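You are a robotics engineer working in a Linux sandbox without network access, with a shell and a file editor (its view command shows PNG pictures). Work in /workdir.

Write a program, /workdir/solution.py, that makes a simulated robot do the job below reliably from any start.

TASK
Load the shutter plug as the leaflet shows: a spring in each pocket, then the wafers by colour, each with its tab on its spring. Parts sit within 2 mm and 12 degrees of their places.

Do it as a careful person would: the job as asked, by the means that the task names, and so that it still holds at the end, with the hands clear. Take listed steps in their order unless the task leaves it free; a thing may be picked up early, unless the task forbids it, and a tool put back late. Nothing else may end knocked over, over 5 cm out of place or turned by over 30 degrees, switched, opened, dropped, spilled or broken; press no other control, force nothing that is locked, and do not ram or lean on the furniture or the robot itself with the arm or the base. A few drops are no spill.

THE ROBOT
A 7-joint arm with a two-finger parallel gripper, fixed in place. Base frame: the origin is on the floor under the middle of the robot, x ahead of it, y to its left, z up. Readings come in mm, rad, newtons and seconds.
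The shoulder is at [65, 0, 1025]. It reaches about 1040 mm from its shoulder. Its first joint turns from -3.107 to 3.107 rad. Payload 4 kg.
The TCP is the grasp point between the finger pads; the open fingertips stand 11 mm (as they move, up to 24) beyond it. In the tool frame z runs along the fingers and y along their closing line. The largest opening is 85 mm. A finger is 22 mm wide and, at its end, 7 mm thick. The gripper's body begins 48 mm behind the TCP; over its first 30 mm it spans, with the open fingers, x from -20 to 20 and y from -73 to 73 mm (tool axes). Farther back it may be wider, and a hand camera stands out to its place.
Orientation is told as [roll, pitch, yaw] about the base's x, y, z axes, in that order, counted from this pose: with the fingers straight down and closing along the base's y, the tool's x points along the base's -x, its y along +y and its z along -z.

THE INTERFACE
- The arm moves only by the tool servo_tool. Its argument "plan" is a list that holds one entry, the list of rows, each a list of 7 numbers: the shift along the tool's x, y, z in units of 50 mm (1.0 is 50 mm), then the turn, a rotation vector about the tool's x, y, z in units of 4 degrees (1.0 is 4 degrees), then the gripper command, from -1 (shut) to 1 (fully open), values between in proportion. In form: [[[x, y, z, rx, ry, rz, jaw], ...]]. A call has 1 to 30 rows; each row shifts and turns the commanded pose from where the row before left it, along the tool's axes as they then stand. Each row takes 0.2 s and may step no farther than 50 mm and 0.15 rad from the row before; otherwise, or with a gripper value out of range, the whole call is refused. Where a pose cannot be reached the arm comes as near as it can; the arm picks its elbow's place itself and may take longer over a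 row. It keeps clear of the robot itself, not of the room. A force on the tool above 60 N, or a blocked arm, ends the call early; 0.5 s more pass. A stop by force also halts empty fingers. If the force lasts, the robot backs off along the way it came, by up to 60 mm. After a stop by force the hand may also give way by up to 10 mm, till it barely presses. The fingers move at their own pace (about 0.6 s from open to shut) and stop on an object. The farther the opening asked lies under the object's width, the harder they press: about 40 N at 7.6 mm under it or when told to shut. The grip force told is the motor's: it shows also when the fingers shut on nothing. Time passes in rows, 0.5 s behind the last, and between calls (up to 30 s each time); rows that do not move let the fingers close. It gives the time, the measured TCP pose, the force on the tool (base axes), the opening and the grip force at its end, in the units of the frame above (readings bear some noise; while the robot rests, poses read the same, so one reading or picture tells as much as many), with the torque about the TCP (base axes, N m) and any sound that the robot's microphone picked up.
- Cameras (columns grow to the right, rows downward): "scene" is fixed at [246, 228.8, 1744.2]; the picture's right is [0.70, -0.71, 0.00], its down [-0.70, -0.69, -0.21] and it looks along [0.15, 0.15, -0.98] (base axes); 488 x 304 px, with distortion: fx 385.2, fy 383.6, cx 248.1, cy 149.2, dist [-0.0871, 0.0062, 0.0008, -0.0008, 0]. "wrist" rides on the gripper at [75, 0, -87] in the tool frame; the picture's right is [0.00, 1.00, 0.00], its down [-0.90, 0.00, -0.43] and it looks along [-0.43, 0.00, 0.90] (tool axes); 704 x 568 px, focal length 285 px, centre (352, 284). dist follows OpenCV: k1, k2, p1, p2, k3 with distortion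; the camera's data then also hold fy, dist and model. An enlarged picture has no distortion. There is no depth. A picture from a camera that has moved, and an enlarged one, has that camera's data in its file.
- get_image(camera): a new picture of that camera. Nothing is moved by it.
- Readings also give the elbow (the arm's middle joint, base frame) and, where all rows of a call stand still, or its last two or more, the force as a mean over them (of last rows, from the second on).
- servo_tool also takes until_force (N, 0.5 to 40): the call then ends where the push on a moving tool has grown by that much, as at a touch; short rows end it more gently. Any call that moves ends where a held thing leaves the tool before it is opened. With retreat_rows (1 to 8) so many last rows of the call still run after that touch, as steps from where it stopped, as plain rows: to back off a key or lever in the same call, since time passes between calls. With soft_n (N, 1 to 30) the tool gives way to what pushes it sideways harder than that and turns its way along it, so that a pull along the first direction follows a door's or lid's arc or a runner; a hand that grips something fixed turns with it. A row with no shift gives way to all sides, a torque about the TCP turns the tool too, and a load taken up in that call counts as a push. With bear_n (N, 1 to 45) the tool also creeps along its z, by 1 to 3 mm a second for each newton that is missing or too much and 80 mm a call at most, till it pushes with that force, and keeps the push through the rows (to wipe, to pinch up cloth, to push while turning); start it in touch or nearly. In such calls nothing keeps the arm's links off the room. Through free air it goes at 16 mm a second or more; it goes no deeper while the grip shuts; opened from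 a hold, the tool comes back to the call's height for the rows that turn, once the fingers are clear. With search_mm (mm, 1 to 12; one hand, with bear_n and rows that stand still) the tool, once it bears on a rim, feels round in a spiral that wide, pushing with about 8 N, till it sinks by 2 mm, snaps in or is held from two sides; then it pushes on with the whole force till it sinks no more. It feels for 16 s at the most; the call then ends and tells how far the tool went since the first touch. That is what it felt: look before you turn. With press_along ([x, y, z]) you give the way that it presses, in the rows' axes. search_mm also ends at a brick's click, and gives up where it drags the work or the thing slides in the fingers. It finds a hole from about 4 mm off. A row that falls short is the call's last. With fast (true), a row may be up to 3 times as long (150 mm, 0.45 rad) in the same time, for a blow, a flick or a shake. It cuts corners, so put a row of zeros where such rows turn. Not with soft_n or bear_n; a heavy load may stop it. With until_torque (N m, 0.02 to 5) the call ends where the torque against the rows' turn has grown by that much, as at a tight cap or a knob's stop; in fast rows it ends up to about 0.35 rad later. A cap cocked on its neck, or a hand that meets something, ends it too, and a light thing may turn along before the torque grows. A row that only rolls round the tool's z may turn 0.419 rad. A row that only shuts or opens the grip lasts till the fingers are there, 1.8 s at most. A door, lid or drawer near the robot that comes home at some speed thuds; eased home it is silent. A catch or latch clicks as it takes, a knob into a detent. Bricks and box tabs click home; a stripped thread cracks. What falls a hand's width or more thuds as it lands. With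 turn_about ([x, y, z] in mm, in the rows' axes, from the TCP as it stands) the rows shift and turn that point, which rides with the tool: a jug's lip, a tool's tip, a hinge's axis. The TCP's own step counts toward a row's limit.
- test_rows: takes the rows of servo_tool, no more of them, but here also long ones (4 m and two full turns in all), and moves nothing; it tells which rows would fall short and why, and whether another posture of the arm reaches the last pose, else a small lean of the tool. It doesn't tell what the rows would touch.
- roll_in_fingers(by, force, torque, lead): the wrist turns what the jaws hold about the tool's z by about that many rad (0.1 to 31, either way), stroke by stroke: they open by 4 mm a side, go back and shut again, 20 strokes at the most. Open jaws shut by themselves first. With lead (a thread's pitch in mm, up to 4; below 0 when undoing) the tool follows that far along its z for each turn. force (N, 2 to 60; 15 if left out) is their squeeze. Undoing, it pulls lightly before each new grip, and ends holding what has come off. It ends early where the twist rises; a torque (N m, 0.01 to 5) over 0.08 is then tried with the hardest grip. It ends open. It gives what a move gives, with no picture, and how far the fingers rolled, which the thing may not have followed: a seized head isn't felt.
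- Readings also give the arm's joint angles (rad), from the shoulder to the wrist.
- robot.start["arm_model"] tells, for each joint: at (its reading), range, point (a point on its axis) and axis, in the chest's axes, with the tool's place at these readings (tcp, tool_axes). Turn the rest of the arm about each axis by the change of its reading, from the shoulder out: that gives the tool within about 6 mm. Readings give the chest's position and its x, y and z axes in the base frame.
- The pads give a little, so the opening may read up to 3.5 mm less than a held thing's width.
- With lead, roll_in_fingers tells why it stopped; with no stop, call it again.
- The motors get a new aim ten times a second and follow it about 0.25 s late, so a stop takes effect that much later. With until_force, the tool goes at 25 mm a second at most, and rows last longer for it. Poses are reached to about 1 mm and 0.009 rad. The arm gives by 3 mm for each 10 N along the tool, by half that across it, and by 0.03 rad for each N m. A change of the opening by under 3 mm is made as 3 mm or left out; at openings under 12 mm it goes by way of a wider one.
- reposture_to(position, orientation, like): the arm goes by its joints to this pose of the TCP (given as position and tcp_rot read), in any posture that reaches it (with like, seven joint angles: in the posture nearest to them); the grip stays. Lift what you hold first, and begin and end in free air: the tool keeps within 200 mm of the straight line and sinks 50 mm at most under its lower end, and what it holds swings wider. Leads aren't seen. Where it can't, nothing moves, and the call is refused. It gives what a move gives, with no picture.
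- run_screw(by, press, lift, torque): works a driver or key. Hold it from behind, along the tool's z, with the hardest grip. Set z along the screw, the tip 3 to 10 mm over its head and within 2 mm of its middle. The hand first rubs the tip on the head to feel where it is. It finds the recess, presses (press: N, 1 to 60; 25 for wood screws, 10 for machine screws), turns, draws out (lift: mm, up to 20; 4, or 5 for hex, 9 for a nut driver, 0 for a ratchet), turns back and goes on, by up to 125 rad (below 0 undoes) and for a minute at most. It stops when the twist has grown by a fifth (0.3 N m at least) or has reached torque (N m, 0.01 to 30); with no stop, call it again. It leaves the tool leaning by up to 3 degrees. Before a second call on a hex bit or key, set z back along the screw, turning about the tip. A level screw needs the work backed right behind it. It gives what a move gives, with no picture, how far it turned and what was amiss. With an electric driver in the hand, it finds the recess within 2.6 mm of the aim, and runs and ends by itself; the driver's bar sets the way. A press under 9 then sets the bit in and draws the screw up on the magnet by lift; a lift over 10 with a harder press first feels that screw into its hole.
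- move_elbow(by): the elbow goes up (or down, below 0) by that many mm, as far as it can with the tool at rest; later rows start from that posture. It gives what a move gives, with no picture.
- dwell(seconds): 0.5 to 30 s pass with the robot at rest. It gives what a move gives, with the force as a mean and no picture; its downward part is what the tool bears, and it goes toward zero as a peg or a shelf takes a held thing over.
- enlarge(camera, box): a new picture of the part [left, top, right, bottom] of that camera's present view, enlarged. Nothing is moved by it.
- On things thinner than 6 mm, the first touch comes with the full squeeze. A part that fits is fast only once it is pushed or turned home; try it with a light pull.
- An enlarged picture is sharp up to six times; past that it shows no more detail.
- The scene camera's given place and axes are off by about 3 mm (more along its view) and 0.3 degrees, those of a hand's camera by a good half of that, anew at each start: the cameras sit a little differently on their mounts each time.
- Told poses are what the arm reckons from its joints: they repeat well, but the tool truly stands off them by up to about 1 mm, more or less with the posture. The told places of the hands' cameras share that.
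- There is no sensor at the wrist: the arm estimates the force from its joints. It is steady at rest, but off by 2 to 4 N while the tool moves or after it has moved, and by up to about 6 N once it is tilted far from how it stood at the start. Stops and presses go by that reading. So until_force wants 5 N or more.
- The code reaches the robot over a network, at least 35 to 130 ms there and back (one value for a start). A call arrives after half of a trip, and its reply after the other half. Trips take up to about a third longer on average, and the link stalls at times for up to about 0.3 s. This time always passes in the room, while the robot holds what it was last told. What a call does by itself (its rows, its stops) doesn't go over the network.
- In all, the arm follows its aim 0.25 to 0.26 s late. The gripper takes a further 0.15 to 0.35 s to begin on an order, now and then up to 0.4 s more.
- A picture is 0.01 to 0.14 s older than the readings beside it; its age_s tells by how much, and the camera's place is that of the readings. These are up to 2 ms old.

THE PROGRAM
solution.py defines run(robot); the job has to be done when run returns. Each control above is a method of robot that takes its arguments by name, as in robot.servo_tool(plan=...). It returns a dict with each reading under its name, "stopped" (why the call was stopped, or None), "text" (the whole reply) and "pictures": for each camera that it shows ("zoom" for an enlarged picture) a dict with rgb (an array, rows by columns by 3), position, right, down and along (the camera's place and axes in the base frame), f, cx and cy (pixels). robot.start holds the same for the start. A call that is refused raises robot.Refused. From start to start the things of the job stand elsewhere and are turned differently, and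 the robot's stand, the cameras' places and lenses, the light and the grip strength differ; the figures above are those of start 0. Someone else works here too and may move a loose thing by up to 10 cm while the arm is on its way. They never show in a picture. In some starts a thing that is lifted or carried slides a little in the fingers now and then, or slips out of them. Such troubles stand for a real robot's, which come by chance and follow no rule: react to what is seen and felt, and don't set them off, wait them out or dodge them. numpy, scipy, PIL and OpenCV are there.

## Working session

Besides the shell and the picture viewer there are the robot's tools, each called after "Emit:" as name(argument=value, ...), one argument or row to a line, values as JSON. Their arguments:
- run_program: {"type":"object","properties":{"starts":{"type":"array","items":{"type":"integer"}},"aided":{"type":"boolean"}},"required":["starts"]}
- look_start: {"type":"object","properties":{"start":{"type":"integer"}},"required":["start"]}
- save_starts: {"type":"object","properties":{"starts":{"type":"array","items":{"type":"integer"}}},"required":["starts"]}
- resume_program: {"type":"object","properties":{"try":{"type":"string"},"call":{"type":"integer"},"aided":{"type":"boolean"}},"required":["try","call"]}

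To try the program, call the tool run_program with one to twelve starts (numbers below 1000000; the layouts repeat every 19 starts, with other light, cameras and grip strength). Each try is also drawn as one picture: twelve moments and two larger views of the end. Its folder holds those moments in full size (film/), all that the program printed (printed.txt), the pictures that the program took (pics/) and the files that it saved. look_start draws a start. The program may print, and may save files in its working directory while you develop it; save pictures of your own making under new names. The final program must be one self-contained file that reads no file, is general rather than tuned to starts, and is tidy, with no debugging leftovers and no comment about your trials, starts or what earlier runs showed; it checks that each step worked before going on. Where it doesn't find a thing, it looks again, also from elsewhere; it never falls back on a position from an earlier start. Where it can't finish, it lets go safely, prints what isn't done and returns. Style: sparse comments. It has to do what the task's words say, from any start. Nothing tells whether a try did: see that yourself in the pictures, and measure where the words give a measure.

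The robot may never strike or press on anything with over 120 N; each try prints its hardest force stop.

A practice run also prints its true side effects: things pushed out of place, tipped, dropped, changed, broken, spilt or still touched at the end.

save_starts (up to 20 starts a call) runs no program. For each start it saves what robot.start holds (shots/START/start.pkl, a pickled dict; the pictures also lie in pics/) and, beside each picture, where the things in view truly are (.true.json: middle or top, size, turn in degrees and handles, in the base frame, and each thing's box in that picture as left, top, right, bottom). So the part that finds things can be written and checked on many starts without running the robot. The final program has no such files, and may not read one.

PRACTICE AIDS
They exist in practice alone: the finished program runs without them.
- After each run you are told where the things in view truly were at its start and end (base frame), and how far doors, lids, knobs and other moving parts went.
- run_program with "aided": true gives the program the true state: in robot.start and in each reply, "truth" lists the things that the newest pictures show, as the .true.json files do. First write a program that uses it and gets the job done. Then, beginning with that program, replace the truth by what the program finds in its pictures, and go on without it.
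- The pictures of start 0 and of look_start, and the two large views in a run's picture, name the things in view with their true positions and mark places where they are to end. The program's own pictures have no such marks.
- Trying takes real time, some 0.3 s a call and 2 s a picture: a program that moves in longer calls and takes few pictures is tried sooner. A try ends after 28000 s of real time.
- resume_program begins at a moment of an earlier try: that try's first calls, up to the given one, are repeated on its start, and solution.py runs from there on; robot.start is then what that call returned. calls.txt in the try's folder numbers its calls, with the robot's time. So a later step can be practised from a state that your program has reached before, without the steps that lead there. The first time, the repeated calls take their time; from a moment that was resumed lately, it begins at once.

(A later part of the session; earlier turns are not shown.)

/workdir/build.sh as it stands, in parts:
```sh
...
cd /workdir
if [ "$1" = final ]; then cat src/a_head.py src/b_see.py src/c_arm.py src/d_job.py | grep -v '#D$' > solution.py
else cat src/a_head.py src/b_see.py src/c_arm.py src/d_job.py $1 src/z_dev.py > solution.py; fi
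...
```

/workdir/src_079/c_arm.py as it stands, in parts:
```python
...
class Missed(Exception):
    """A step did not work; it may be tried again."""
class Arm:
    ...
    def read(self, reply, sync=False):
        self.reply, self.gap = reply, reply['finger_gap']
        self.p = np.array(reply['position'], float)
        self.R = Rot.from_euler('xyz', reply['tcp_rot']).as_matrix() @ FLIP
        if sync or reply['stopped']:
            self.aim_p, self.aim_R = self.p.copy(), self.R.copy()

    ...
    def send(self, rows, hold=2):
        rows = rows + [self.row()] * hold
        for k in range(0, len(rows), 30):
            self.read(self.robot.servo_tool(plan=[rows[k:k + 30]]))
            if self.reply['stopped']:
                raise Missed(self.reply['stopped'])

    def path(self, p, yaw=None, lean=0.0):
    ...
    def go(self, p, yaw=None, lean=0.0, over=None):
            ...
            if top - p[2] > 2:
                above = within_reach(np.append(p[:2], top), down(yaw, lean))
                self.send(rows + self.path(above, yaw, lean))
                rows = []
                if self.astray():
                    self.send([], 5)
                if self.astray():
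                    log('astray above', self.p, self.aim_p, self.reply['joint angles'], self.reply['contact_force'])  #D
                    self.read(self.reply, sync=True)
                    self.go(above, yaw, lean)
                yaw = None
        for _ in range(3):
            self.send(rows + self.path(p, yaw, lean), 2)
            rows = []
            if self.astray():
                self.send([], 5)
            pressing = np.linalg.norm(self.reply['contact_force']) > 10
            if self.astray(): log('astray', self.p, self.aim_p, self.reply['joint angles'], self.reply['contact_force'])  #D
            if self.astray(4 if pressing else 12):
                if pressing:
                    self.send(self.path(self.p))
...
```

```bash
cd /workdir && sed -n 520,960p src/d_job.py
```

```text
            log('rack', self.rack)  #D
            if self.rack:
                centre, yaw = self.rack
                self.rack = centre, self.yaw + (yaw - self.yaw + 90) % 180 - 90
                return
        raise Unfinished('the wafer rack was not found')

    def racked_wafer(self, metal):
        """(top, direction of the tab) of a wafer of this metal in the rack, or None; one that is askew is set aside."""
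        if self.rack is None:
            self.find_rack()
        self.arm.jaw = jaw_for(AJAR)
        for k in sorted(range(6), key=lambda k: self.metals.get(k) != metal):
            if self.metals.get(k, metal) != metal:
                continue
            centre, yaw = self.rack
            along = [(k - 2.5) * RACK_PITCH, 0, WAFER_TOP - RACK_HEIGHT]
            top = centre + rz(yaw) @ along
            tag('wafer')  #D
            found = wafer_from_above(self.look_down(top, CLOSE_LOOK, yaw - 90), top, yaw)
            log('wafer', k, found)  #D
            self.metals[k] = found and found[3]
            if found:
                top, yaw, tab = found[:3]
                self.rack = top - rz(yaw) @ along, yaw
                if self.metals[k] == metal:
                    self.metals[k] = None
                    if tab and all(np.linalg.norm(top - other) > 3 for other in self.askew):
                        return top, tab * rz(yaw)[:, 1]
                    return self.pull_wafer(top, yaw)

    def cradle_height(self, points):
        """How high the cradle, the plug and its wafers stand over the bench at these places."""
        x, y, _ = np.moveaxis((points - self.cradle) @ rz(self.yaw), -1, 0)
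        along, y = (points - self.plug) @ rz(self.yaw)[:, 0], abs(y)
        barrel = lambda radius: (y < radius) * (AXIS_HEIGHT + np.sqrt(np.maximum(radius ** 2 - y ** 2, 0)))
        plate = 8 * (abs(x) < PLATE[0]) * (y < PLATE[1])
        bolts = 12.5 * (np.hypot(abs(x) - 46, y - 22.5) < 5.3)
        walls = AXIS_HEIGHT * (abs(x - 2.2) < 20) * (y < 17.5)
        fork = 41 * (abs(x - 30) < 9) * (y < 11.5)
        wafers = (AXIS_HEIGHT + WAFER_SEAT) * np.isin(np.round(along / PITCH + 2.5), list(self.seated)) * (y < 6)
        return np.maximum.reduce([plate, bolts, walls, fork, wafers, barrel(PLUG_R) * (abs(along) < 23),
                                  barrel(13.3) * (abs(along + 26) < 3.5)])

    def sight_wafer(self, near, reach, metals, over=0):
        """Finds a loose wafer of one of these metals from three sides: (things round it, body, axes), or None."""
        self.arm.jaw = jaw_for(AJAR)
        tag('three', 3)  #D
        views = [self.look_down(near, CLOSE_LOOK, self.yaw - 90, 190, aside) for aside in ((0, 0), (85, 85), (85, -85))]
        seen = Outlines(views, near, self.bench, self.wood)
        for _ in range(3):
            seeds = seen.seeds(reach)
            seeds = seeds[seeds[:, 2] > over]
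            if len(seeds) < 20:
                break
            middle, turn, share = seen.fit(seeds)
            body = WAFER @ turn.T + middle
            log('pose', (middle - self.plug) @ rz(self.yaw) + [0, 0, 36], turn[2], share, len(seeds), metal_of(seen.colour(middle, turn), self.neutral))  #D
            if share < 0.72:
                break
            tops, others = self.things_round(seen, body)
            floors = tops[cKDTree(tops[:, :2]).query(body[:, :2], 21)[1], 2]
            under_ring = ((body - self.plug) @ rz(self.yaw)[:, 0] < -17) & (body[:, 2] < self.plug[2] - 13)
            sunk = ((floors.min(1) > body[:, 2] + 3) & ~(under_ring & self.on_cradle(body))).mean() > 0.12
            sure = share > 0.9 or middle[2] < self.bench + 22
            log('sunk', sunk, sure)  #D
            if sure and not sunk and metal_of(seen.colour(middle, turn), self.neutral) in metals:
                # A wafer that seems to lie a little under its support lies on it.
                under = np.median(floors[:, 0]) + 1 - middle[2]
                return np.vstack([tops, others]), body + under * (0 < under < 4) * UP, turn
            seen.erase(body)

    def things_round(self, seen, body):
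        """Points round a wafer: on the tops of bench, cradle and racks, and on other wafers."""
        flat = Map(seen.views[0], np.append(body.mean(0)[:2], self.bench + RACK_HEIGHT), 0, 45, 1.0)
        beside = lambda points: (abs((points - self.cradle) @ rz(self.yaw)[:, :2]) > PLATE + 4).any(-1)
        racks = flat.wider_than(flat.closed(flat.wider_than(self.wood.other(flat), 8), 16), 12) & beside(flat.points)
        tops, others = flat.points.copy(), seen.others(body)
        tops[..., 2] = self.bench + np.where(racks, RACK_HEIGHT, self.cradle_height(tops))
        return tops.reshape(-1, 3), others[beside(others)]

    def grip_from_above(self, things, body, yaw, x, faces):
        """Plans a grip from above with the part's middle at the tool's x: (depth, place of the tips, width)."""
        R = down(yaw)
        origin = body.mean(0) - x * R[:, 0]
        between = abs((body - origin) @ R[:, 0]) < 11
        if between.mean() < 0.3 or not self.can_work(origin, yaw):
            return -99, origin, 0
        body = body[between]
        across = (body - origin) @ R[:, 1]
        origin, width = origin + (across.max() + across.min()) / 2 * R[:, 1], np.ptp(across)
        along, out = abs((things - origin) @ R[:, :2]).T
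        swept = (along < 12.5) & (out > min(width, 14) / 2 - 1)
        # Above its tip a finger grows thicker.
        out = out - max(width + 6, AJAR) / 2
        clear = things[:, 2] - np.where(out < 8.5, 0, 1.8 * out - 12)
        tips = max(clear[swept].max(initial=self.bench), body[:, 2].min(), body[:, 2].max() - 12)
        sides = [body] if faces else [body[across < across.min() + 1], body[across > across.max() - 1]]
        return min(side[:, 2].max() for side in sides) - tips, np.append(origin[:2], tips), width

    def reach_round(self, body, tips, width, yaw):
        """Brings the open fingers down on both sides of a loose part, as far as they can go."""
        arm, over = self.arm, np.append(tips[:2], body[:, 2].max() + 4)
        arm.jaw = jaw_for(max(width + 6, AJAR))
        self.move(over + 6 * UP, [0, 0, TIP], yaw)
        arm.align([0, 0, TIP], over)
        arm.touch((0, 0, 2), over[2] - tips[2] + 4, False)
        tag('flat'); arm.look(body.mean(0), 160)  #D
        x, _, z = ((body - arm.p) @ arm.R).T
        self.held = np.array([(x.max() + x.min()) / 2, 0, max(z.max(), TIP)])

    def best_wafer_grip(self, things, body, turn):
        """The best grip: (depth, place of the tips, width, yaw, pinched parts: 0 sides, 1 ends, 2 faces)."""
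        grips = []
        for axis, square, x in product(range(3), (-90, 90), range(-12, 13, 2)):
            if abs(turn[2, axis]) < 0.75:
                yaw = bearing(turn[:, axis]) + square
                depth, tips, width = self.grip_from_above(things, body, yaw, x, axis == 2)
                # The narrow ends slip from under the fingertips unless these reach well past them.
                depth -= 2.5 * (axis == 1)
                merit = (3 * np.clip(depth - 1.2, -9, 0) + min(depth, 8) / 4 + (0, -2, 1)[axis] - abs(x + 2) / 8
                         + turn[:, 1] @ down(yaw)[:, 0] / 2 + self.chance.uniform(0, 0.1 * self.misses))
                grips.append((merit, depth, tips, width, yaw, axis))
        return max(grips, key=lambda grip: grip[0])[1:]

    def drag_wafer(self, things, body):
        """Draws a wafer away from what keeps the fingers from it, with the shut fingertips pressed on it."""
        arm, top = self.arm, body[body[:, 2] > body[:, 2].max() - 3].mean(0)
        walls = cKDTree(things[things[:, 2] > top[2], :2])
        room = lambda points, most: min(walls.query(points[:, :2])[0].min(), most)
        pad = np.array([(u, v, 0) for u in range(-11, 12, 2) for v in range(-7, 8, 2)])
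        plans = []
        for yaw, x, (u, v) in product(range(0, 360, 15), (0, 8, -8), ((1, 0), (-1, 0), (0, 1), (0, -1))):
            R = down(yaw)
            if self.can_work(top, yaw):
                clear = min(room(top + (pad + [s * u - x, s * v, 0]) @ R.T, 2.5) for s in (0, 10, 20))
                gain = sum(room(body + R @ [s * u, s * v, 0], 10) for s in (4, 10, 20))
                merit = 20 * clear + gain - abs(x) / 4 + self.chance.uniform(0, self.misses)
                plans.append((merit, clear, yaw, x, u, v))
        _, clear, yaw, x, u, v = max(plans)
        log('drag', clear, yaw, x, down(yaw) @ [u, v, 0] @ rz(self.yaw))  #D
        if clear < 1.5:
            raise Missed('the fingers have no room at the wafer')
        arm.jaw = -1.0
        self.move(top + 30 * UP, [x, 0, TIP], yaw)
        arm.align([x, 0, TIP], top + 12 * UP)
        arm.touch((0, 0, 2), 20)
        tag('drag'); arm.look(top, 160)  #D
        if arm.at([0, 0, TIP])[2] > body[:, 2].max() + 2.5:
            raise Missed('something is in the way of the fingers')
        arm.shift(0, 0, 1)
        for _ in range(4):
            if arm.shift(5 * u, 5 * v, 0, 2) @ [u, v, 0] > 2.5:
                break
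        tag('drag'); arm.look(top, 160)  #D
        arm.shift(0, 0, -15, 5)
        return top + down(yaw) @ [12 * u, 12 * v, 0]

    def regrip_flat(self, middle, side):
        """Lays a wafer that is held flat on the cradle's plate, its top overhanging, and takes it anew aslant.

        Its top lies toward that side of the tool's x. Gives its lower end's place in the tool.
        """
        arm, along = self.arm, rz(self.yaw)[:, 0]
        on_edge = [middle + side * (11 - OVERHANG), 0, TIP]
        self.move(self.ledge + 14 * UP, on_edge, self.yaw + 90 - 90 * side)
        arm.align(on_edge, self.ledge + 6 * UP)
        arm.touch((0, 0, 2), 12)
        log('laid', (arm.at(on_edge) - self.ledge) @ rz(self.yaw), arm.gap)  #D
        foot = arm.at(on_edge) + (22 - OVERHANG) * along + UP
        arm.grip(22)
        tag('prop'); arm.look(self.ledge, 160)  #D
        on_edge = [9.5 - OVERHANG, 0, TIP]
        self.move(self.ledge + 14 * UP, on_edge, self.yaw, LEAN - 92)
        arm.align(on_edge, self.ledge + 6 * UP)
        arm.touch((1, 0, 2), 12)
        tag('prop'); arm.look(self.ledge, 160)  #D
        arm.grip(9)
        log('regrip', (arm.at(on_edge) - self.ledge) @ rz(self.yaw), arm.gap)  #D
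        tag('prop'); arm.look(self.ledge, 160)  #D
        self.check_hold(14.0, 1.5)
        foot = arm.R.T @ (foot - arm.p) * [1, 0, 1]
        arm.shift(-4, 0, -10)
        return foot

    def shift_wafer(self, things, body, turn, place, heading):
        """Brings a loose wafer one step nearer to standing free; gives its new place."""
        arm = self.arm
        depth, tips, width, yaw, pinch = self.best_wafer_grip(things, body, turn)
        log('shift', depth, tips - body.mean(0), width, yaw, pinch)  #D
        if depth < 0.8:
            return self.drag_wafer(things, body)
        self.reach_round(body, tips, width, yaw)
        top, body, middle = turn[:, 1] @ arm.R, (body - arm.p) @ arm.R, self.held[0]
        if pinch == 2:
            arm.grip(0)
        holds = 1.2 < arm.gap < width + 2 if pinch == 2 else arm.pinch(width)
        tilt = np.degrees(np.arctan2(top[0], -top[2]))
        log('flat held', arm.gap, arm.at([0, 0, TIP]) - tips, 'tilt', tilt, middle)  #D
        if not holds or arm.shift(0, 0, -8)[2] < -5:
            arm.grip(arm.gap + 10)
            raise Missed('the fingers do not hold the wafer')
        if pinch == 0 and abs(arm.gap - 14) < 1 and abs(abs(tilt) - 90) < 10 and abs(middle) < 6:
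            foot, lean = self.regrip_flat(middle, np.sign(tilt)), LEAN
        else:
            lean = min(tilt, LEAN) if -35 < tilt < (110 if pinch else 50) else LEAN if abs(tilt) > 135 else 0
            lean *= pinch != 1
            up = down(heading, lean)[2]
            lowest = min((body @ up).min(), CORNER @ up, CORNER * [-1, 1, 1] @ up)
            foot = (body.mean(0) + up * (lowest - body.mean(0) @ up)) * [1, 0, 1]
        self.set_down(place, foot, heading, lean)
        return place

    def loose_wafer(self, spot, slot):
        """(top, direction of the tab) once the slot's wafer at this spot stands ready to be taken, or None."""
        free = None
        for _ in range(10):
            self.arm.unwind()
            found = self.sight_wafer(np.append(spot[:2], self.bench + 15), 12, [CODE[slot]])
            if found is None:
                if free:
                    self.survey(spot)
                return None
            things, body, turn = found
            self.spots = []
            if turn[2, 1] > 0.985:
                if self.grip_from_above(things, body, bearing(-side_of(slot) * turn[:, 0]), 4, True)[0] > WAFER_GRIP:
                    return (body - WAFER @ turn.T)[0] + 11 * turn[:, 1], turn[:, 0]
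            free = free or self.free_place()
            spot = self.shift_wafer(things, body, turn, *free)
        raise Missed('the wafer does not stand up')

    def clear_plug(self):
        """Takes away a wafer that lies on the plug or its cradle; False if there is none."""
        found = self.sight_wafer(self.place(3, 0, 0), 36, CODE, self.plug[2] - 3)
        if found:
            self.spots.insert(0, self.shift_wafer(*found, *self.free_place()))
        return bool(found)

    def fetch_wafer(self, slot):
        """Takes up the slot's wafer by its faces; gives the place of its lower end in the tool."""
        arm, offset = self.arm, np.array([4.0, 0, TIP - WAFER_GRIP])
        found, stale = None, self.rack is not None
        while found is None:
            loose = bool(self.spots)
            if loose:
                self.dismissed.append(self.spots.pop(0))
                found = self.loose_wafer(self.dismissed[-1], slot)
            else:
                found = self.racked_wafer(CODE[slot])
                if found or self.spots:
                    continue
                if stale:
                    self.rack, stale = None, False
                else:
                    self.survey_on(f'{CODE[slot]} wafer')
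        self.dismissed = []
        top, tab = found
        on_wood = top[2] < self.bench + 26
        if on_wood:
            top[2] = self.bench + 22
        self.move(top + (WAFER_GRIP + 9) * UP, offset, bearing(-side_of(slot) * tab))
        tag('lpre' if loose else 'pre')  #D
        seen, share = wafer_from_side(arm.look(top), top, arm.R, on_wood)
        log('side', loose, on_wood, top, (seen - top) @ arm.R, share)  #D
        if share > (0.35 if on_wood else 0.5) and np.linalg.norm(seen - top) < 3.5:
            top = seen
        elif not loose:
            self.askew.append(top)
            raise Missed('the wafer is not where it was')
        arm.align(offset, top + (WAFER_GRIP + 4) * UP)
        if not arm.lower(7, WAFER_GRIP - 3):
            raise Missed('something is in the way of the fingers')
        held = self.held = arm.R.T @ (top - 22 * UP - arm.p) * [1, 0, 1]
        arm.grip(0)
        log('held', held, arm.gap)  #D
        self.check_hold(2.0)
        arm.shift(0, 0, -15, 3, 0)
        return held

    def seat_wafer(self, slot, held):
        """Sets the wafer's end into its slot, as far as the fingers clear the others, and lets it down."""
        arm = self.arm
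        goal = lambda: self.place((slot - 2.5) * PITCH, -0.17 - 0.28 * side_of(slot), 17.5)
        self.move(goal() + 8 * UP, held, self.yaw - 90)
        self.check_hold(2.0)
        tag('wheld')  #D
        self.follow_plug(arm.look(self.place((slot - 2.5) * PITCH, 0, 10)))
        tries = [(0, 0), (0.6, 0), (-0.6, 0), (0, 0.5), (0, -0.5), (1.2, 0), (-1.2, 0)]
        for _ in range(len(tries)):
            arm.align(held + [*tries[0], 0], goal())
            log('slot', slot, *tries[0], (arm.at(held) - self.plug) @ rz(self.yaw))  #D
            if arm.lower(*np.diff(np.round(np.linspace(0, self.tips_over_seat() - 2, 6)))):
                log('release', (arm.at(held) - self.plug) @ rz(self.yaw), self.tips_over_seat())  #D
                arm.shift(0, 0, -2)
                tag('wrel'); arm.look(self.place((slot - 2.5) * PITCH, 0, 10))  #D
                arm.grip(AJAR)
                arm.shift(0, 0, -14, 4)
                return self.press_down(slot)
            log('blocked at', (arm.at(held) - self.plug) @ rz(self.yaw))  #D
            if arm.at(held)[2] < self.plug[2] + 7:
                # It stands on the spring: a stroke sets that upright, and the next try keeps farther from it.
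                arm.stroke(2 * side_of(slot))
                held = held + [0.6 * side_of(slot), 0, 0]
            else:
                tries.pop(0)
            arm.shift(0, 0, -round(goal()[2] - arm.at(held)[2] + 2))
            tag('wblock'); arm.look(self.place((slot - 2.5) * PITCH, 0, 10))  #D
            self.check_hold(2.0)
        raise Missed('the wafer does not go into its slot')

    def seat_of(self, slot):
        return self.place((slot - 2.5) * PITCH, 0, WAFER_SEAT)

    def tips_over_seat(self):
        return self.arm.at([0, 0, TIP])[2] - self.plug[2] - WAFER_SEAT

    def press_down(self, slot):
        """Brings the shut fingertips down to where a seated wafer's top is, in case it has stuck on its way."""
        arm = self.arm
        tag('wcheck'); arm.look(arm.at([4, 0, 40]))  #D
        arm.grip(0)
        for _ in range(3):
            way = round(self.tips_over_seat() - 0.3)
            if way < 1 or arm.lower(*[3] * (way // 3), *[1] * (way % 3)):
                break
            log('stuck', self.tips_over_seat())  #D
            # Drawing its top toward the tab levers its foot off the pocket's floor.
            arm.stroke(3 * side_of(slot))
        log('pressed', self.tips_over_seat())  #D
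        stuck = self.tips_over_seat() > 1.6
        arm.shift(0, 0, -20, 5, 0)
        if stuck:
            return self.pull_wafer(self.seat_of(slot), self.yaw)
        self.seated.add(slot)
        self.open = [other for other in self.open if other != slot]

    def press_again(self, slot):
        self.move(self.seat_of(slot) + 19 * UP, [4, 0, TIP], self.yaw - 90)
        self.press_down(slot)

    def press_raised(self):
        """Presses down a wafer that is seen to stand higher than the others; False if there is none."""
        tag('level')  #D
        view = self.look_down(self.place(0, 0, 11), CLOSE_LOOK, self.yaw, 150, (0, -130))
        ends = wafer_ends(view, self.plug, self.yaw)
        log('ends', ends, ends.max() - np.median(ends))  #D
        if ends.max() < np.median(ends) + 1.2:
            return False
        slot = int(ends.argmax())
        self.seated.discard(slot)
        self.presses += 1
        if self.presses > 4:
            raise Unfinished('a wafer stays too high')
        self.press_again(slot)
        return True

    def pull_wafer(self, top, yaw):
        """Takes a wafer that is not right out of its slot, in the plug or the rack, and sets it on the bench."""
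        arm, offset = self.arm, np.array([0, 0, TIP])
        place, heading = self.free_place()
        arm.grip(9)
        self.move(top + 26 * UP, offset, yaw - 90)
        arm.align(offset, top + 20 * UP)
        arm.touch((0, 0, 2), 40)
        self.held = offset + [0, 0, 20]
        arm.grip(0)
        log('pulled', arm.gap, arm.at(offset) - top)  #D
        self.check_hold(2.0)
        arm.shift(0, 0, -30, 3, 0)
        self.set_down(place, self.held, heading)
        self.spots.insert(0, place)

    def next_wafer(self):
        """Loads one more wafer, or takes out one that is wrong; False when all are in or a spring is missing."""
        tag('slots')  #D
        view, plug = self.inspect(self.yaw - 90)
        states = slot_states(view, plug, self.yaw, plug_grey(view, plug, self.yaw))
        log('tabs', states)  #D
        self.open = [slot for slot in range(6) if states[slot] is None]
        self.seated -= set(self.open)
        self.right = {slot for slot in self.seated if slot in self.right or states[slot] == (CODE[slot], True)}
        odd = any(states[slot] != ((CODE[slot], True) if slot in self.seated else None) for slot in range(6))
        if odd and self.clear_plug():
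            return True
        for slot in range(6):
            if states[slot] not in (None, (CODE[slot], True)) and slot not in self.right:
                self.seated.discard(slot)
                self.pull_wafer(self.seat_of(slot), self.yaw)
                return True
            if states[slot] and slot not in self.seated:
                self.press_again(slot)
                return True
        pockets = pocket_states(view, plug, self.yaw, self.open)
        self.empty = [slot for slot in self.open if pockets[slot] == 'empty']
        if self.empty:
            return False
        if not self.open:
            return self.press_raised()
        self.seat_wafer(self.open[0], self.fetch_wafer(self.open[0]))
        return True

    def work(self):
        self.repeat(self.get_bearings)
        self.repeat(self.next_spring)
        self.repeat(lambda: self.measure_plug(self.yaw - 90, 20))
        for _ in range(3):
            self.search_for(patches, 16, tiles_round(100, -60))
            self.repeat(self.next_wafer)
            if not self.empty:
                self.move(self.place(0, 0, 40), [10, 0, TIP], self.yaw); tag('end'); self.arm.look(self.place(0, 0, 10))  #D
                return
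            self.search_for(glints, 10, tiles_round(0, -60))
            self.repeat(self.next_spring)
        raise Unfinished('the springs do not stay in')

    def withdraw(self):
        """Leaves the hand empty and well above the bench."""
        for step in (self.let_go, lambda: self.arm.rise(READY[2])):
            try:
                step()
            except (Missed, ValueError, self.robot.Refused) as problem:
                print('While withdrawing:', problem)


def run(robot):
    job = Job(robot)
    try:
        job.work()
        print('Done: six springs and six wafers are in.')
    except Exception as problem:
        if not isinstance(problem, Unfinished): traceback.print_exc(file=sys.stdout)  #D
        springs = [slot + 1 for slot in sorted(job.empty)]
        wafers = [slot + 1 for slot in range(6) if slot not in job.seated]
        print(f'Not done ({problem}). Counted from the blue end, springs {springs} and wafers {wafers} are not in.')
    job.withdraw()
```

```bash
cd /workdir && cat src/b_see.py; cat src/z_dev.py
```

```text
class Map:
    """A picture laid flat on the level plane through centre; its axes are turned by yaw."""

    def __init__(self, view, centre, yaw, half, res):
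        self.centre, self.axes, self.res = np.array(centre, float), rz(yaw)[:, :2], res
        self.mid = np.round(np.broadcast_to(half, 2) / res)
        cols, rows = np.meshgrid(np.arange(2 * self.mid[0] + 1), np.arange(2 * self.mid[1] + 1))
        self.points = self.place(np.stack([cols, rows], -1))
        shrink = res * view.f[0] / np.linalg.norm(self.centre - view.at)
        self.rgb = view.sample(self.points, blur(view.rgb, 0.4 * shrink) if shrink > 1.3 else None)
        self.grey = self.rgb.mean(2)
        self.seen = view.inside(self.points)

    def place(self, cell):
        return self.centre + (np.asarray(cell) - self.mid) * self.res @ self.axes.T

    def away(self, point):
        return np.linalg.norm((self.points - point)[..., :2], axis=-1)

    def disc(self, width):
        return cv2.getStructuringElement(cv2.MORPH_ELLIPSE, (int(width / self.res) | 1,) * 2)

    def wider_than(self, mask, width):
        return cv2.morphologyEx(mask.astype(np.uint8), cv2.MORPH_OPEN, self.disc(width)) > 0

    def closed(self, mask, width):
        return cv2.morphologyEx(mask.astype(np.uint8), cv2.MORPH_CLOSE, self.disc(width)) > 0

    def broad(self, mask, width):
        """The parts of a mask that are wider than this, with their fringes."""
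        return cv2.dilate(self.wider_than(mask, width).astype(np.uint8), self.disc(width / 2)) > 0


def warmth(rgb):
    return np.log((rgb[..., 0] + 4) / (rgb[..., 2] + 4))


def peaks(score, least, apart, most=40):
    """Local maxima as (score, [column, row]), the best first."""
    score, found = score.copy(), []
    while len(found) < most:
        _, top, _, cell = cv2.minMaxLoc(score)
        if top < least:
            break
        found.append((top, np.array(cell, float)))
        cv2.circle(score, cell, int(apart), -1e9, -1)
    return found


def turned(shape, deg, half, res):
    """A square template of shape(x, y), turned by deg."""
    t = np.arange(-round(half / res), round(half / res) + 1) * res
    x, y = np.meshgrid(t, t)
    c, s = np.cos(np.radians(deg)), np.sin(np.radians(deg))
    return shape(c * x + s * y, c * y - s * x).astype(np.float32)


def best_turn(img, shape, angles, half, res, allowed=None):
    """(score, cell, angle) where the turned template answers most strongly."""
    best = (-np.inf, None, None)
    for deg in angles:
        score = cv2.filter2D(img, -1, turned(shape, deg, half, res), borderType=cv2.BORDER_REPLICATE)
        _, top, _, cell = cv2.minMaxLoc(score, None if allowed is None else allowed.astype(np.uint8))
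        if top > best[0]:
            best = (top, np.array(cell, float), deg)
    return best


def contrast(inner, outer):
    """A template that gives the mean over inner less the mean over the rest of outer."""
    rest = outer & ~inner
    return inner / inner.sum() - rest / rest.sum()


def cradle_spots(pic, bench):
    """Places within reach where the fixed camera shows a small thing of the cradle's green, the clearest first."""
    view = View(pic, pic['position'], np.transpose([pic['right'], pic['down'], pic['along']]))
    flat = Map(view, [0, 0, bench + 15], 0, 950, 5)
    green = np.uint8(128 + 100 * np.log((flat.rgb[..., 1] + 4) / (flat.rgb[..., 0] + 4)).clip(-1, 1))
    score = (blur(np.float32(green), 3) - cv2.medianBlur(green, 31)) * flat.seen
    return [flat.place(cell) for _, cell in peaks(score * (abs(flat.away(flat.centre) - 640) < 240), 14, 30, 2)]


def is_blue(flat):
    return (warmth(flat.rgb) < -0.7) & (flat.rgb[..., 2] > 40) & flat.seen


def blue_spots(view, bench, near):
    """Places that may be the plug's blue end, the nearest to near first."""
    flat = Map(view, np.append(view.at[:2], bench + 45), 0, 450, 1.5)
    count, _, stats, cells = cv2.connectedComponentsWithStats(is_blue(flat).astype(np.uint8))
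    spots = [flat.place(cells[k]) for k in range(1, count) if 40 < stats[k, cv2.CC_STAT_AREA] * flat.res ** 2 < 600]
    return sorted(spots, key=lambda spot: np.linalg.norm((spot - near)[:2]))


def slid_by(view, plug, yaw):
    """How far the plug has slid along its axis, told by the rim of its blue end; None if that is not seen."""
    flat = Map(view, plug + PLUG_R * UP, yaw, (65, 2), 0.1)
    blue = (np.flatnonzero(is_blue(flat).mean(0) > 0.5) - flat.mid[0]) * flat.res
    return blue[blue < np.median(blue) + 6].max() + 22.7 if len(blue) > 10 else None


def slot_pattern(x, y):
    holes = np.zeros(x.shape, bool)
    for slot in range(6):
        dx = x - (slot - 2.5) * PITCH
        holes |= (abs(dx) < 1.3) & (abs(y) < 6) | (np.hypot(dx, y - side_of(slot) * POCKET_Y) < 2.3)
    return contrast(holes, (abs(x) < 21) & (abs(y) < 10.5))


def plug_grey(view, plug, yaw):
    return np.median(Map(view, plug + 9 * UP, yaw, (20, 9), 0.3).rgb.reshape(-1, 3), axis=0)


def rough_plug(view, ring):
    """Centre and yaw of the slot pattern beside the blue end."""
    flat = Map(view, ring, 0, 60, 0.4)
    _, cell, yaw = best_turn(-np.log(flat.grey + 12), slot_pattern, range(0, 180, 3), 24, flat.res,
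                             abs(flat.away(ring) - 26) < 10)
    centre = flat.place(cell)
    if (centre - ring) @ rz(yaw)[:, 0] < 0:
        yaw -= 180
    return centre - 9 * UP, yaw


class Wood:
    """Tells the bench top from the things on it by its colour."""

    def __init__(self, rgb, neutral):
        self.neutral, warm = neutral, warmth(rgb)
        wood = warm > np.percentile(warm, 70) - 0.2
        self.warm, self.grey = np.median(warm[wood]), np.median(rgb.mean(-1)[wood])

    def level(self, flat):
        """The bench's brightness in this picture."""
        wood = (abs(warmth(flat.rgb) - self.warm) < 0.15) & (flat.grey > 0.5 * self.grey) & flat.seen
        return np.median(flat.grey[wood]) if wood.mean() > 0.03 else self.grey

    def other(self, flat):
        rgb = blur(flat.rgb, 0.8)
        return ((warmth(rgb) < self.warm - 0.27) | (rgb.mean(2) < 0.4 * self.level(flat))) & flat.seen

    def dark(self, flat):
        return self.other(flat) & (flat.grey < 0.85 * self.level(flat))

    def metal(self, flat):
        """From 0 to 1, how much each cell looks like copper, brass or lit steel."""
        rgb, level = blur(flat.rgb, 0.7), self.level(flat)
        grey, warm = rgb.mean(2), warmth(rgb) - self.warm
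        around = np.maximum(cv2.medianBlur(grey.astype(np.uint8), int(32 / flat.res) | 1), level)
        green = np.log((rgb[..., 1] + 4) / (rgb[..., 0] + 4) * self.neutral[0] / self.neutral[1])
        lit = np.maximum((grey / level - 0.8) / 0.2, np.where(flat.broad(warm < -0.2, 9), 0.35, 1))
        steel = np.minimum.reduce([(-warm - 0.1) / 0.2, lit, (0.1 - green) / 0.04])
        steel *= ~flat.broad((warm < -0.2) & (lit > 0.35), 9)
        bright = np.minimum((grey / around - 1.13) / 0.14, (0.2 - green) / 0.04)
        return np.maximum.reduce([(warm - 0.2) / 0.15, steel, bright]).clip(0, 1).astype(np.float32) * flat.seen

    def paper(self, flat):
        paper = (warmth(flat.rgb) < self.warm - 0.2) & (flat.grey > 1.15 * self.level(flat)) & flat.seen
        return flat.wider_than(paper, 13)


def wire(flat, wood):
    """How much each cell stands out as fine bright wire."""
    return cv2.morphologyEx(blur(flat.rgb[..., 2], 0.6), cv2.MORPH_TOPHAT, flat.disc(1.7)) / wood.grey


def glints(flat, wood):
    return blur(wire(flat, wood), 1.3 / flat.res) / 0.04


def patches(flat, wood):
    metal = wood.metal(flat) > 0.7
    return blur(np.float32(metal & ~flat.broad(metal, 7.5)), 3.5 / flat.res) / 0.12


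def spots_in(view, bench, wood, sign, apart, margin):
    """Places on the bench, about margin or more from the leaflet, where the sign of a part reaches 1."""
    middle = view.lift(view.at + view.ray(np.array(view.grey.shape[::-1]) / 2), bench + 8)
    flat = Map(view, middle, 0, 0.68 * (view.at[2] - bench) * 704 / view.f[0], 0.33)
    score, paper = sign(flat, wood) * view.inside(flat.points, 8), wood.paper(flat)
    spots = [flat.place(cell) for _, cell in peaks(score, 1, apart / flat.res)]
    return [spot for spot in spots if paper[(flat.away(spot) < margin) & flat.seen].mean() < 0.08]


def ring_at(view, near, reach):
    """Centre of the coil seen end-on at the height of near, and how clearly it shows."""
    flat = Map(view, near, 0, reach + 4, 0.08)
    img = np.log(blur(flat.rgb[..., 2], 0.8) + 12)
    shape = lambda x, y: contrast(abs(np.hypot(x, y) - 1.8) < 0.27, abs(np.hypot(x, y) - 1.8) < 0.85)
    _, cell, _ = best_turn(img, shape, [0], 2.8, flat.res, flat.away(near) < reach)
    a = np.radians(np.arange(0, 360, 10))
    band = lambda *radii: np.mean([map_coordinates(img, cell[::-1, None] + r / flat.res * np.array(
        [np.sin(a), np.cos(a)]), order=1) for r in radii], axis=0)
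    rise = band(1.65, 1.8, 1.95) - (band(0.9, 1.1) + band(2.4, 2.6)) / 2
    return flat.place(cell), np.percentile(rise, 25)


def coil_at(view, near, reach, wood, ignore=()):
    """Centre and yaw of a spring that lies on its side, and how clearly it shows."""
    flat = Map(view, near, 0, reach + 9, 0.15)
    fine = wire(flat, wood).clip(0, 0.2)
    for point in ignore:
        fine[flat.away(view.lift(point, near[2])) < 2.8] = 0
    shape = lambda x, y: contrast((abs(x) < 5.5) & (abs(y) < 2.1), (abs(x) < 7.5) & (abs(y) < 4.1))
    score, cell, yaw = best_turn(fine, shape, range(0, 180, 3), 8.6, flat.res, flat.away(near) < reach)
    return flat.place(cell), yaw, score


def spring_at(view, floor, reach, wood):
    """(middle of its top, None) of a standing spring, (middle, yaw) of a lying one, or None."""
    top, clear = ring_at(view, floor + SPRING_TOP * UP, reach)
    middle, yaw, score = coil_at(view, floor + 2 * UP, reach, wood)
    log('ring', top, round(clear, 2), 'coil', middle, yaw, round(score, 3))  #D
    if clear > 0.3:
        return top, None
    return (middle, yaw) if score > 0.06 else None


def height_of(view, point, other_view, other_point):
    """The height at which two lines of sight pass each other."""
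    rays = np.array([point - view.at, other_view.at - other_point]).T
    return (view.at + rays[:, 0] * np.linalg.lstsq(rays, other_view.at - view.at, rcond=None)[0][0])[2]


def pocket_shine(view, top):
    """How bright a ring in a pocket's mouth is beside the plug round it."""
    flat = Map(view, top, 0, 8, 0.1)
    img = np.log(flat.grey + 12)
    a = np.radians(np.arange(0, 360, 10))
    cells = np.mgrid[-8:9, -8:9].reshape(2, -1, 1) + flat.mid[0] + 1.8 / flat.res * np.array([[np.sin(a)], [np.cos(a)]])
    return np.percentile(map_coordinates(img, cells, order=1), 25, axis=1).max() - np.median(img)


def pocket_states(view, plug, yaw, slots):
    """By slot, how its pocket is: 'empty', 'filled', or 'perched' for a spring that has not sunk in."""
    tops = [plug + rz(yaw) @ [(slot - 2.5) * PITCH, side_of(slot) * POCKET_Y, 7.5] for slot in slots]
    rings = [ring_at(view, top, 3) for top in tops]
    offsets = np.reshape([ring - top for (ring, _), top in zip(rings, tops)], (-1, 3))
    seen = np.array([clear > 0.17 for _, clear in rings])
    shift = np.median(offsets[seen], axis=0) if seen.sum() > 2 else np.zeros(3)
    log('pockets', np.array([pocket_shine(view, top + shift) for top in tops]), np.array([r[1] for r in rings]), np.linalg.norm(offsets - shift, axis=1))  #D
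    return {slot: 'empty' if pocket_shine(view, top + shift) < -0.32 else 'filled' if np.linalg.norm(off - shift) < 1.3
            else 'perched' for slot, top, off in zip(slots, tops, offsets)}


def room_map(flat, things):
    """Gives the distance of points from the nearest thing in a map; below 0 inside one."""
    room = flat.res * (distance_transform_edt(~things) - distance_transform_edt(things))
    if not things.any():
        room[:] = 99
    cell = lambda points: ((points - flat.centre) @ flat.axes / flat.res + flat.mid)[..., ::-1].T
    return lambda points: map_coordinates(room, cell(np.atleast_2d(points)), order=1, mode='nearest')


def leaflet_area(flat, wood):
    """The part of a map that the standing leaflet covers, or may cover beyond the picture's far edge."""
    paper = wood.paper(flat).astype(np.uint8)
    area = np.zeros_like(paper)
    paper[flat.points[..., :2] @ unit(flat.centre[:2]) < np.linalg.norm(flat.centre[:2])] = 0
    if paper.any():
        cv2.fillConvexPoly(area, cv2.convexHull(cv2.findNonZero(paper)), 1)
    area[np.flatnonzero(flat.seen.any(1))[-1] - 6:] = 1
    return area > 0


def front_edge(flat):
    """The y, in the map's axes, at which the bench ends toward the robot."""
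    rows = np.percentile(flat.grey[:int(flat.mid[1])], 70, axis=1)
    return (gaussian_filter1d(rows, 1.5, order=1).argmax() - flat.mid[1]) * flat.res


RACK_HEIGHT, RACK_PITCH, WAFER_TOP = 19.0, 28.0, 34.0


def rack_shape(x, y):
    ends = contrast((abs(abs(x) - 76) < 10) & (abs(y) < 18), (abs(abs(x) - 81) < 15) & (abs(y) < 28))
    return (ends + contrast((abs(x) < 86) & (abs(y) < 18), (abs(x) < 96) & (abs(y) < 28))) / 2


def find_rack(view, near, wood):
    """Centre of the top and yaw of the long dark wafer rack, or None."""
    flat = Map(view, near, 0, 330, 2.0)
    dark = flat.closed(wood.dark(flat), 18).astype(np.float32)
    on_bench = blur((flat.seen & ~wood.other(flat)).astype(np.float32), 60 / flat.res) > 0.4
    _, cell, yaw = best_turn(dark, rack_shape, range(0, 180, 4), 101, flat.res, on_bench)
    score, cell, yaw = best_turn(dark, rack_shape, np.arange(yaw - 3, yaw + 3.1), 101, flat.res,
                                 flat.away(flat.place(cell)) < 15)
    log('rack score', score)  #D
    return (flat.place(cell), yaw) if score > 0.62 else None


def metal_of(rgb, neutral):
    """Names a wafer's colour, given a grey thing's colour in the same light."""
    r, g, b = np.log((np.asarray(rgb) + 3) / (np.asarray(neutral) + 3))
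    if r - b < 0.35:
        return 'steel'
    return 'copper' if r - g > 0.45 * (r - b) else 'brass'


def wafer_from_above(view, near, yaw):
    """The wafer in the rack near a place: (top's middle, yaw, side of its tab or 0 if it is askew, metal) or None."""
    flat = Map(view, near, yaw, 20, 0.2)
    neutral = np.median(flat.rgb[flat.away(near) < 10], axis=0)
    bright = np.log((flat.rgb + 8) / (neutral + 8)).max(2).clip(0, 0.4)
    shape = lambda x, y: contrast((abs(x) < 1) & (abs(y) < 7), (abs(x) < 2.2) & (abs(y) < 8.3))
    score, cell, turn = best_turn(bright, shape, range(-12, 13, 2), 9, flat.res,
                                  (blur(bright, 4 / flat.res) < 0.15) & (flat.away(near) < 10))
    if score < 0.15:
        return None
    rows = [(s, y, -s, 0) for s in (-1, 1) for y in np.arange(-6.5, 6.6, 0.5)]
    rows = np.array(rows + [(x, s * 7.0, 0, -s) for s in (-1, 1) for x in np.arange(-0.6, 0.61, 0.15)])
    points, steps = np.insert(rows[:, :2], 2, -1.5, axis=1), np.insert(rows[:, 2:], 2, 0, axis=1)
    x, share = fit_edges(view, lambda x: (points @ rz(x[3]).T + x[:3], steps @ rz(x[3]).T),
                         [*flat.place(cell), yaw + turn], 0, np.array([0, 0, 30, 0]), view.rgb.max(2))
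    if share < 0.3:
        return None
    centre, yaw = x[:3], x[3]
    # The tab shifts the outline toward one edge of the rack.
    probes = np.array([[(u, s * 17.6, RACK_HEIGHT - WAFER_TOP) for u in range(-8, 9)] for s in (1, -1)])
    probes = probes @ rz(yaw).T + centre
    beyond = abs(np.median(warmth(view.sample(probes)), axis=1) - warmth(neutral)) > 0.25
    tab = np.sign((np.where(beyond, 1, -1) * view.inside(probes).all(1)) @ [1, -1])
    ends = view.sample(np.array([[(0, y, -1.5) for y in (-9.5, -8.5, 8.5, 9.5)]]) @ rz(yaw).T + centre)
    tab *= np.log((ends + 8) / (neutral + 8)).max() < 0.35
    top = Map(view, centre, yaw, (0.6, 6.6), 0.1).rgb.reshape(-1, 3)
    top = np.median(top[np.argsort(top.max(1))[:len(top) // 2]], axis=0)
    return centre - tab * 1.3 * rz(yaw)[:, 1], yaw, tab, metal_of(top, neutral)


def wafer_from_side(view, top, R, on_wood):
    """Fits a standing wafer seen edge-on, R's x pointing to the camera; gives its top's middle and the share.

    It stands out from the rack by its brightness and from the bench by its hue.
    """
    rows = [(x, s, 0.3, 0, -s) for s in (-1, 1) for x in np.arange(-5, 5.1, 0.5)]
    rows = np.array(rows + [(s * 5.7, y, 1.2, -s, 0) for s in (-1, 1) for y in np.arange(-0.6, 0.61, 0.06)])
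    points, steps = rows[:, :3] @ R.T, rows[:, 3:] @ R[:, :2].T
    hue = abs(warmth(blur(view.rgb, 1)) - np.median(warmth(Map(view, top, 0, 8, 0.2).rgb)))
    light = 200 * np.exp(hue.clip(0, 0.5)) if on_wood else view.rgb.max(2)
    found, share = fit_edges(view, lambda x: (points + view.lift(x, top[2]), steps), top, 45, 0.01, light)
    return view.lift(found, top[2]), share


def slot_states(view, plug, yaw, neutral):
    """For each slot: None if it is empty, else its wafer's metal and whether the tab lies on the spring."""
    def patch(slot, y, z, half):
        centre = plug + rz(yaw) @ [(slot - 2.5) * PITCH, side_of(slot) * y, z]
        return Map(view, centre, yaw, half, 0.1).rgb.reshape(-1, 3) / neutral.max()

    states = []
    for slot in range(6):
        top = np.median(np.vstack([patch(slot, y, 12.4, (0.5, 0.8)) for y in (-4.4, 4.4)]), axis=0)
        tab = np.percentile(patch(slot, POCKET_Y, 7.5, 0.9).max(1), 65)
        log('slot', slot, top.max(), tab)  #D
        states.append((metal_of(top * neutral.max(), neutral), tab > 0.8) if top.max() > 0.6 else None)
    return states


def wafer_ends(view, plug, yaw):
    """By slot, how far across the plug its wafer's outline reaches in a slanting view: the higher, the farther."""
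    ends = []
    for slot in range(6):
        flat = Map(view, plug + rz(yaw) @ [(slot - 2.5) * PITCH, 8, 11.8], yaw, (3.8, 4), 0.1)
        img = np.log(blur(flat.rgb, 2) + 12)
        ridge = np.minimum(*(abs(img[:, 26:-26] - flank).max(2) for flank in (img[:, :-52], img[:, 52:])))
        shows = cv2.erode(ridge, np.ones((1, 9)), borderValue=0).max(1, keepdims=True) > 0.13
        ends.append(flat.res * np.append(flat.closed(shows, 1.2), False).argmin() + 0.3 * side_of(slot))
    return np.array(ends)


def wafer_surface():
    """(points, normals scaled by area) of a wafer: x toward the tab, y toward the top, z across its faces."""
    rim = np.array([(2.6, -11), (5.7, -9.8), (5.7, 4.6), (8.5, 4.6), (8.5, 5.4), (5.7, 7.2), (5.7, 9.8), (2.6, 11),
                    (-2.6, 11), (-5.7, 9.8), (-5.7, -9.8), (-2.6, -11)], np.float32)
    window = np.array([(2.55, -5.2), (-2.55, -5.2), (-2.55, 8), (2.55, 8)], np.float32)
    rows = [(x, y, z, 0, 0, 2.4 * z) for x in (-4.9, -3.35, -1.3, 1.3, 3.35, 4.9) for y in np.linspace(-10, 10, 14)
            for z in (-1, 1) if abs(x) > 2 or not -5.2 < y < 8]
    rows += [(x, y, z, 0, 0, 3 * z) for x, y in ((6.4, 5.2), (6.4, 6.2), (7.6, 5.2)) for z in (-1, 1)]
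    for loop in (rim, window):
        for a, b in zip(loop, np.roll(loop, -1, axis=0)):
            count = int(np.ceil(np.linalg.norm(b - a) / 2))
            area = 2 * (b - a)[::-1] * [1, -1] / count
            rows += [(*(a + (b - a) * (k + 0.5) / count), 0, *area, 0) for k in range(count)]
    rows = np.array(rows, np.float32)
    return rows[:, :3], rows[:, 3:]


WAFER, WAFER_NORMALS = wafer_surface()


class Outlines:
    """The outlines of small metal things in several views of a place."""

    def __init__(self, views, near, bench, wood):
        self.views, self.near, self.bench = views, near, bench
        self.flats = [Map(view, near, 0, 60, 0.25) for view in views]
        self.masks = [wood.metal(flat) for flat in self.flats]
        self.whole = [mask.copy() for mask in self.masks]
        self.raised = self.flats[0].wider_than(wood.other(self.flats[0]), 12)[self.flats[0].away(near) < 25].any()

    def space(self, half, height):
        grid = np.moveaxis(np.mgrid[-half:half + 1, -half:half + 1, 1:height + 1], 0, -1)
        return grid.reshape(-1, height, 3) + [*self.near[:2], self.bench]

    def seeds(self, half):
        """The points of space that show as metal in all views."""
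        grid = self.space(half, 56)
        return grid[self.read(grid, self.masks).min(0) > 0.6]

    def others(self, body):
        """The points of space that show as metal in all views, and beside this wafer in most of them."""
        grid = self.space(36, int(WAFER_TOP))
        return grid[(self.read(grid, self.whole).min(0) > 0.6) & (self.read(grid, self.covers(body)).sum(0) < 1.5)]

    def covers(self, body):
        """What a wafer hides in each view."""
        covers = [np.zeros_like(mask) for mask in self.masks]
        for view, flat, cover in zip(self.views, self.flats, covers):
            cells = [(view.lift(point, self.near[2]) - self.near)[:2] / flat.res + flat.mid for point in body]
            cv2.fillConvexPoly(cover, cv2.convexHull(np.int32(cells)), 1)
        return [cv2.dilate(cover, flat.disc(3)) for cover, flat in zip(covers, self.flats)]

    def read(self, points, images):
        """What each view's image shows at these points."""
        values = []
        for view, flat, img in zip(self.views, self.flats, images):
            at = (view.at - self.near).astype(np.float32)
            rays = (points - view.at).astype(np.float32)
            u, v = ((at[k] - rays[..., k] * at[2] / rays[..., 2]) / flat.res + int(flat.mid[k]) for k in (0, 1))
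            values.append(cv2.remap(img, u, v, cv2.INTER_LINEAR))
        return np.array(values)

    def show(self, middles, turns, images):
        """For wafers in these poses, by view and surface point: its area, how far it faces up, what is seen there."""
        areas = [((unit(view.at - middles)[:, None] @ turns)[:, 0] @ WAFER_NORMALS.T).clip(0) for view in self.views]
        lit = (1.5 * turns[:, 2] @ unit(WAFER_NORMALS).T).clip(0, 1)
        return np.array(areas), lit, self.read(WAFER @ turns.transpose(0, 2, 1) + middles[:, None], images)

    def fit(self, seeds, count=1500):
        """(middle, axes, share of its lit outline that is metal) of the wafer that fits best through the seeds."""
        rng, turns = np.random.default_rng(0), Rot.random(count, random_state=0)
        middles = rng.choice(seeds, count) - turns.apply(rng.choice(WAFER, count))
        flips = Rot.from_rotvec(np.vstack([np.zeros((9, 3)), np.pi * np.eye(3)]))
        for step in np.geomspace(2.5, 0.06, 16):
            masks, scores = [blur(mask, 0.7 + 1.5 * step) for mask in self.masks], np.full(count, -np.inf)
            for _ in range(int(np.clip(6000 / count, 5, 25))):
                size = step * rng.uniform(0, 1.5, (count, 1))
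                moved = middles + size * rng.normal(size=(count, 3))
                spun = Rot.from_rotvec(0.15 * size * rng.normal(size=(count, 3))) * turns
                spun = spun * flips[rng.integers(12, size=count)]
                rest = self.bench - (spun.as_matrix()[:, 2] @ WAFER.T).min(1)
                moved[:, 2] = moved[:, 2].clip(rest - 0.5, rest + (50 if self.raised else 1.2))
                areas, lit, metal = self.show(moved, spun.as_matrix(), masks)
                score = (areas * (0.6 + 0.4 * lit) * (metal - 0.15 - 0.35 * lit)).sum((0, 2))
                better = score > scores
                middles[better], turns[better], scores[better] = moved[better], spun[better], score[better]
            count = max(count * 2 // 3, 20)
            keep = np.argsort(-scores)[:count]
            middles, turns = middles[keep], turns[keep]
        areas, lit, metal = self.show(middles[:1], turns[:1].as_matrix(), self.masks)
        return middles[0], turns[0].as_matrix(), (areas * lit * metal).sum() / (areas * lit).sum()

    def erase(self, body):
        for mask, cover in zip(self.masks, self.covers(body)):
            mask[cover > 0] = 0.3

    def colour(self, middle, turn):
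        areas, lit, rgb = self.show(middle[None], turn[None], [flat.rgb for flat in self.flats])
        rgb = rgb[areas * lit > 0.4]
        return np.median(rgb[(rgb.max(1) <= max(240, rgb.max(1).min()))], axis=0)


import sys, pickle, traceback, time
_tag = ['v']; _n = [0]
def tag(t, n=1): _tag[:] = [t] * n + ['v']
def log(*a): print(*a)
_zoom, _look, _run = Arm.zoom, Arm.look, run
def _look2(self, *a, **k):
    v = _look(self, *a, **k); _n[0] += 1
    name = _tag.pop(0) if _tag[0] != 'v' else sys._getframe(1).f_code.co_name
    name = f'v{_n[0]:03d}_{name}'
    cv2.imwrite(name + '.png', v.rgb[..., ::-1].astype(np.uint8))
    pickle.dump(dict(f=v.f[0], cx=v.c[0] + .5, cy=v.c[1] + .5, at=v.at, axes=v.axes, p=self.p, R=self.R, mount=self.mount, gap=self.gap), open(name + '.pkl', 'wb'))
    print(f'      [{name} t={self.reply["t"]}]')
    return v
Arm.look = _look2
_read = Arm.read
def _read2(self, reply, sync=False):
    _read(self, reply, sync)
    if reply['stopped']: print('   STOP', reply['t'], reply['stopped'], reply['position'], reply['finger_gap'])
Arm.read = _read2
def run(robot):
    out = sys.stdout; sys.stdout = open('log.txt', 'w', buffering=1); np.set_printoptions(suppress=True, precision=2, linewidth=200, legacy='1.25')
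    t0 = time.time()
    try: _run(robot)
    except Exception: traceback.print_exc(file=sys.stdout); out.write('CRASH\n')
    print('real time', time.time() - t0); sys.stdout = out
```

```bash
cd /workdir && python3 - <<'E'
p='src/c_arm.py'; s=open(p).read()
s=s.replace("""        for _ in range(3):
            self.send(rows + self.path(p, yaw, lean), 2)""","""        for attempt in range(3):
            self.send(rows + self.path(p, yaw, lean), 2)""")
s=s.replace("""                self.read(self.reply, sync=True)
                raise Missed('the arm did not get there')
            off =""","""                self.read(self.reply, sync=True)
                if pressing or attempt or yaw is None:
                    raise Missed('the arm did not get there')
                continue
            off =""")
open(p,'w').write(s)
E
sed -n 84,112p src/c_arm.py; ./build.sh; ls runs | tail -3; ls *.py *.sh
```

```text
        return rows

    def go(self, p, yaw=None, lean=0.0, over=None):
        """Moves through free air: straight, or up, across at no less than the height over, and down."""
        p, rows = np.asarray(p, float), []
        if over is not None:
            top = max(over, min(p[2], over + 170))
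            if top - self.aim_p[2] > 2:
                rows += self.path(within_reach(np.append(self.aim_p[:2], top), self.aim_R)) + [self.row()]
            if top - p[2] > 2:
                above = within_reach(np.append(p[:2], top), down(yaw, lean))
                self.send(rows + self.path(above, yaw, lean))
                rows = []
                if self.astray():
                    self.send([], 5)
                if self.astray():
                    log('astray above', self.p, self.aim_p, self.reply['joint angles'], self.reply['contact_force'])  #D
                    self.read(self.reply, sync=True)
                    self.go(above, yaw, lean)
                yaw = None
        for attempt in range(3):
            self.send(rows + self.path(p, yaw, lean), 2)
            rows = []
            if self.astray():
                self.send([], 5)
            pressing = np.linalg.norm(self.reply['contact_force']) > 10
            if self.astray(): log('astray', self.p, self.aim_p, self.reply['joint angles'], self.reply['contact_force'])  #D
            if self.astray(4 if pressing else 12):
                if pressing:
1858 solution.py
080_start4008
080_start4009
080_start4010
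build.sh
dv.py
fin.py
final_060.py
final_069.py
final_079.py
fit0.py
ld.py
lib0.py
lib1.py
mont.py
off.py
plot.py
see.py
sm.sh
solution.py
sw.sh
t1.py
t2.py
t3.py
t5.py
t6.py
t7.py
t8.py
t9.py
t_cam.py
t_cam2.py
t_ends.py
t_shine.py
t_stray.py
t_stress.py
t_three.py
```

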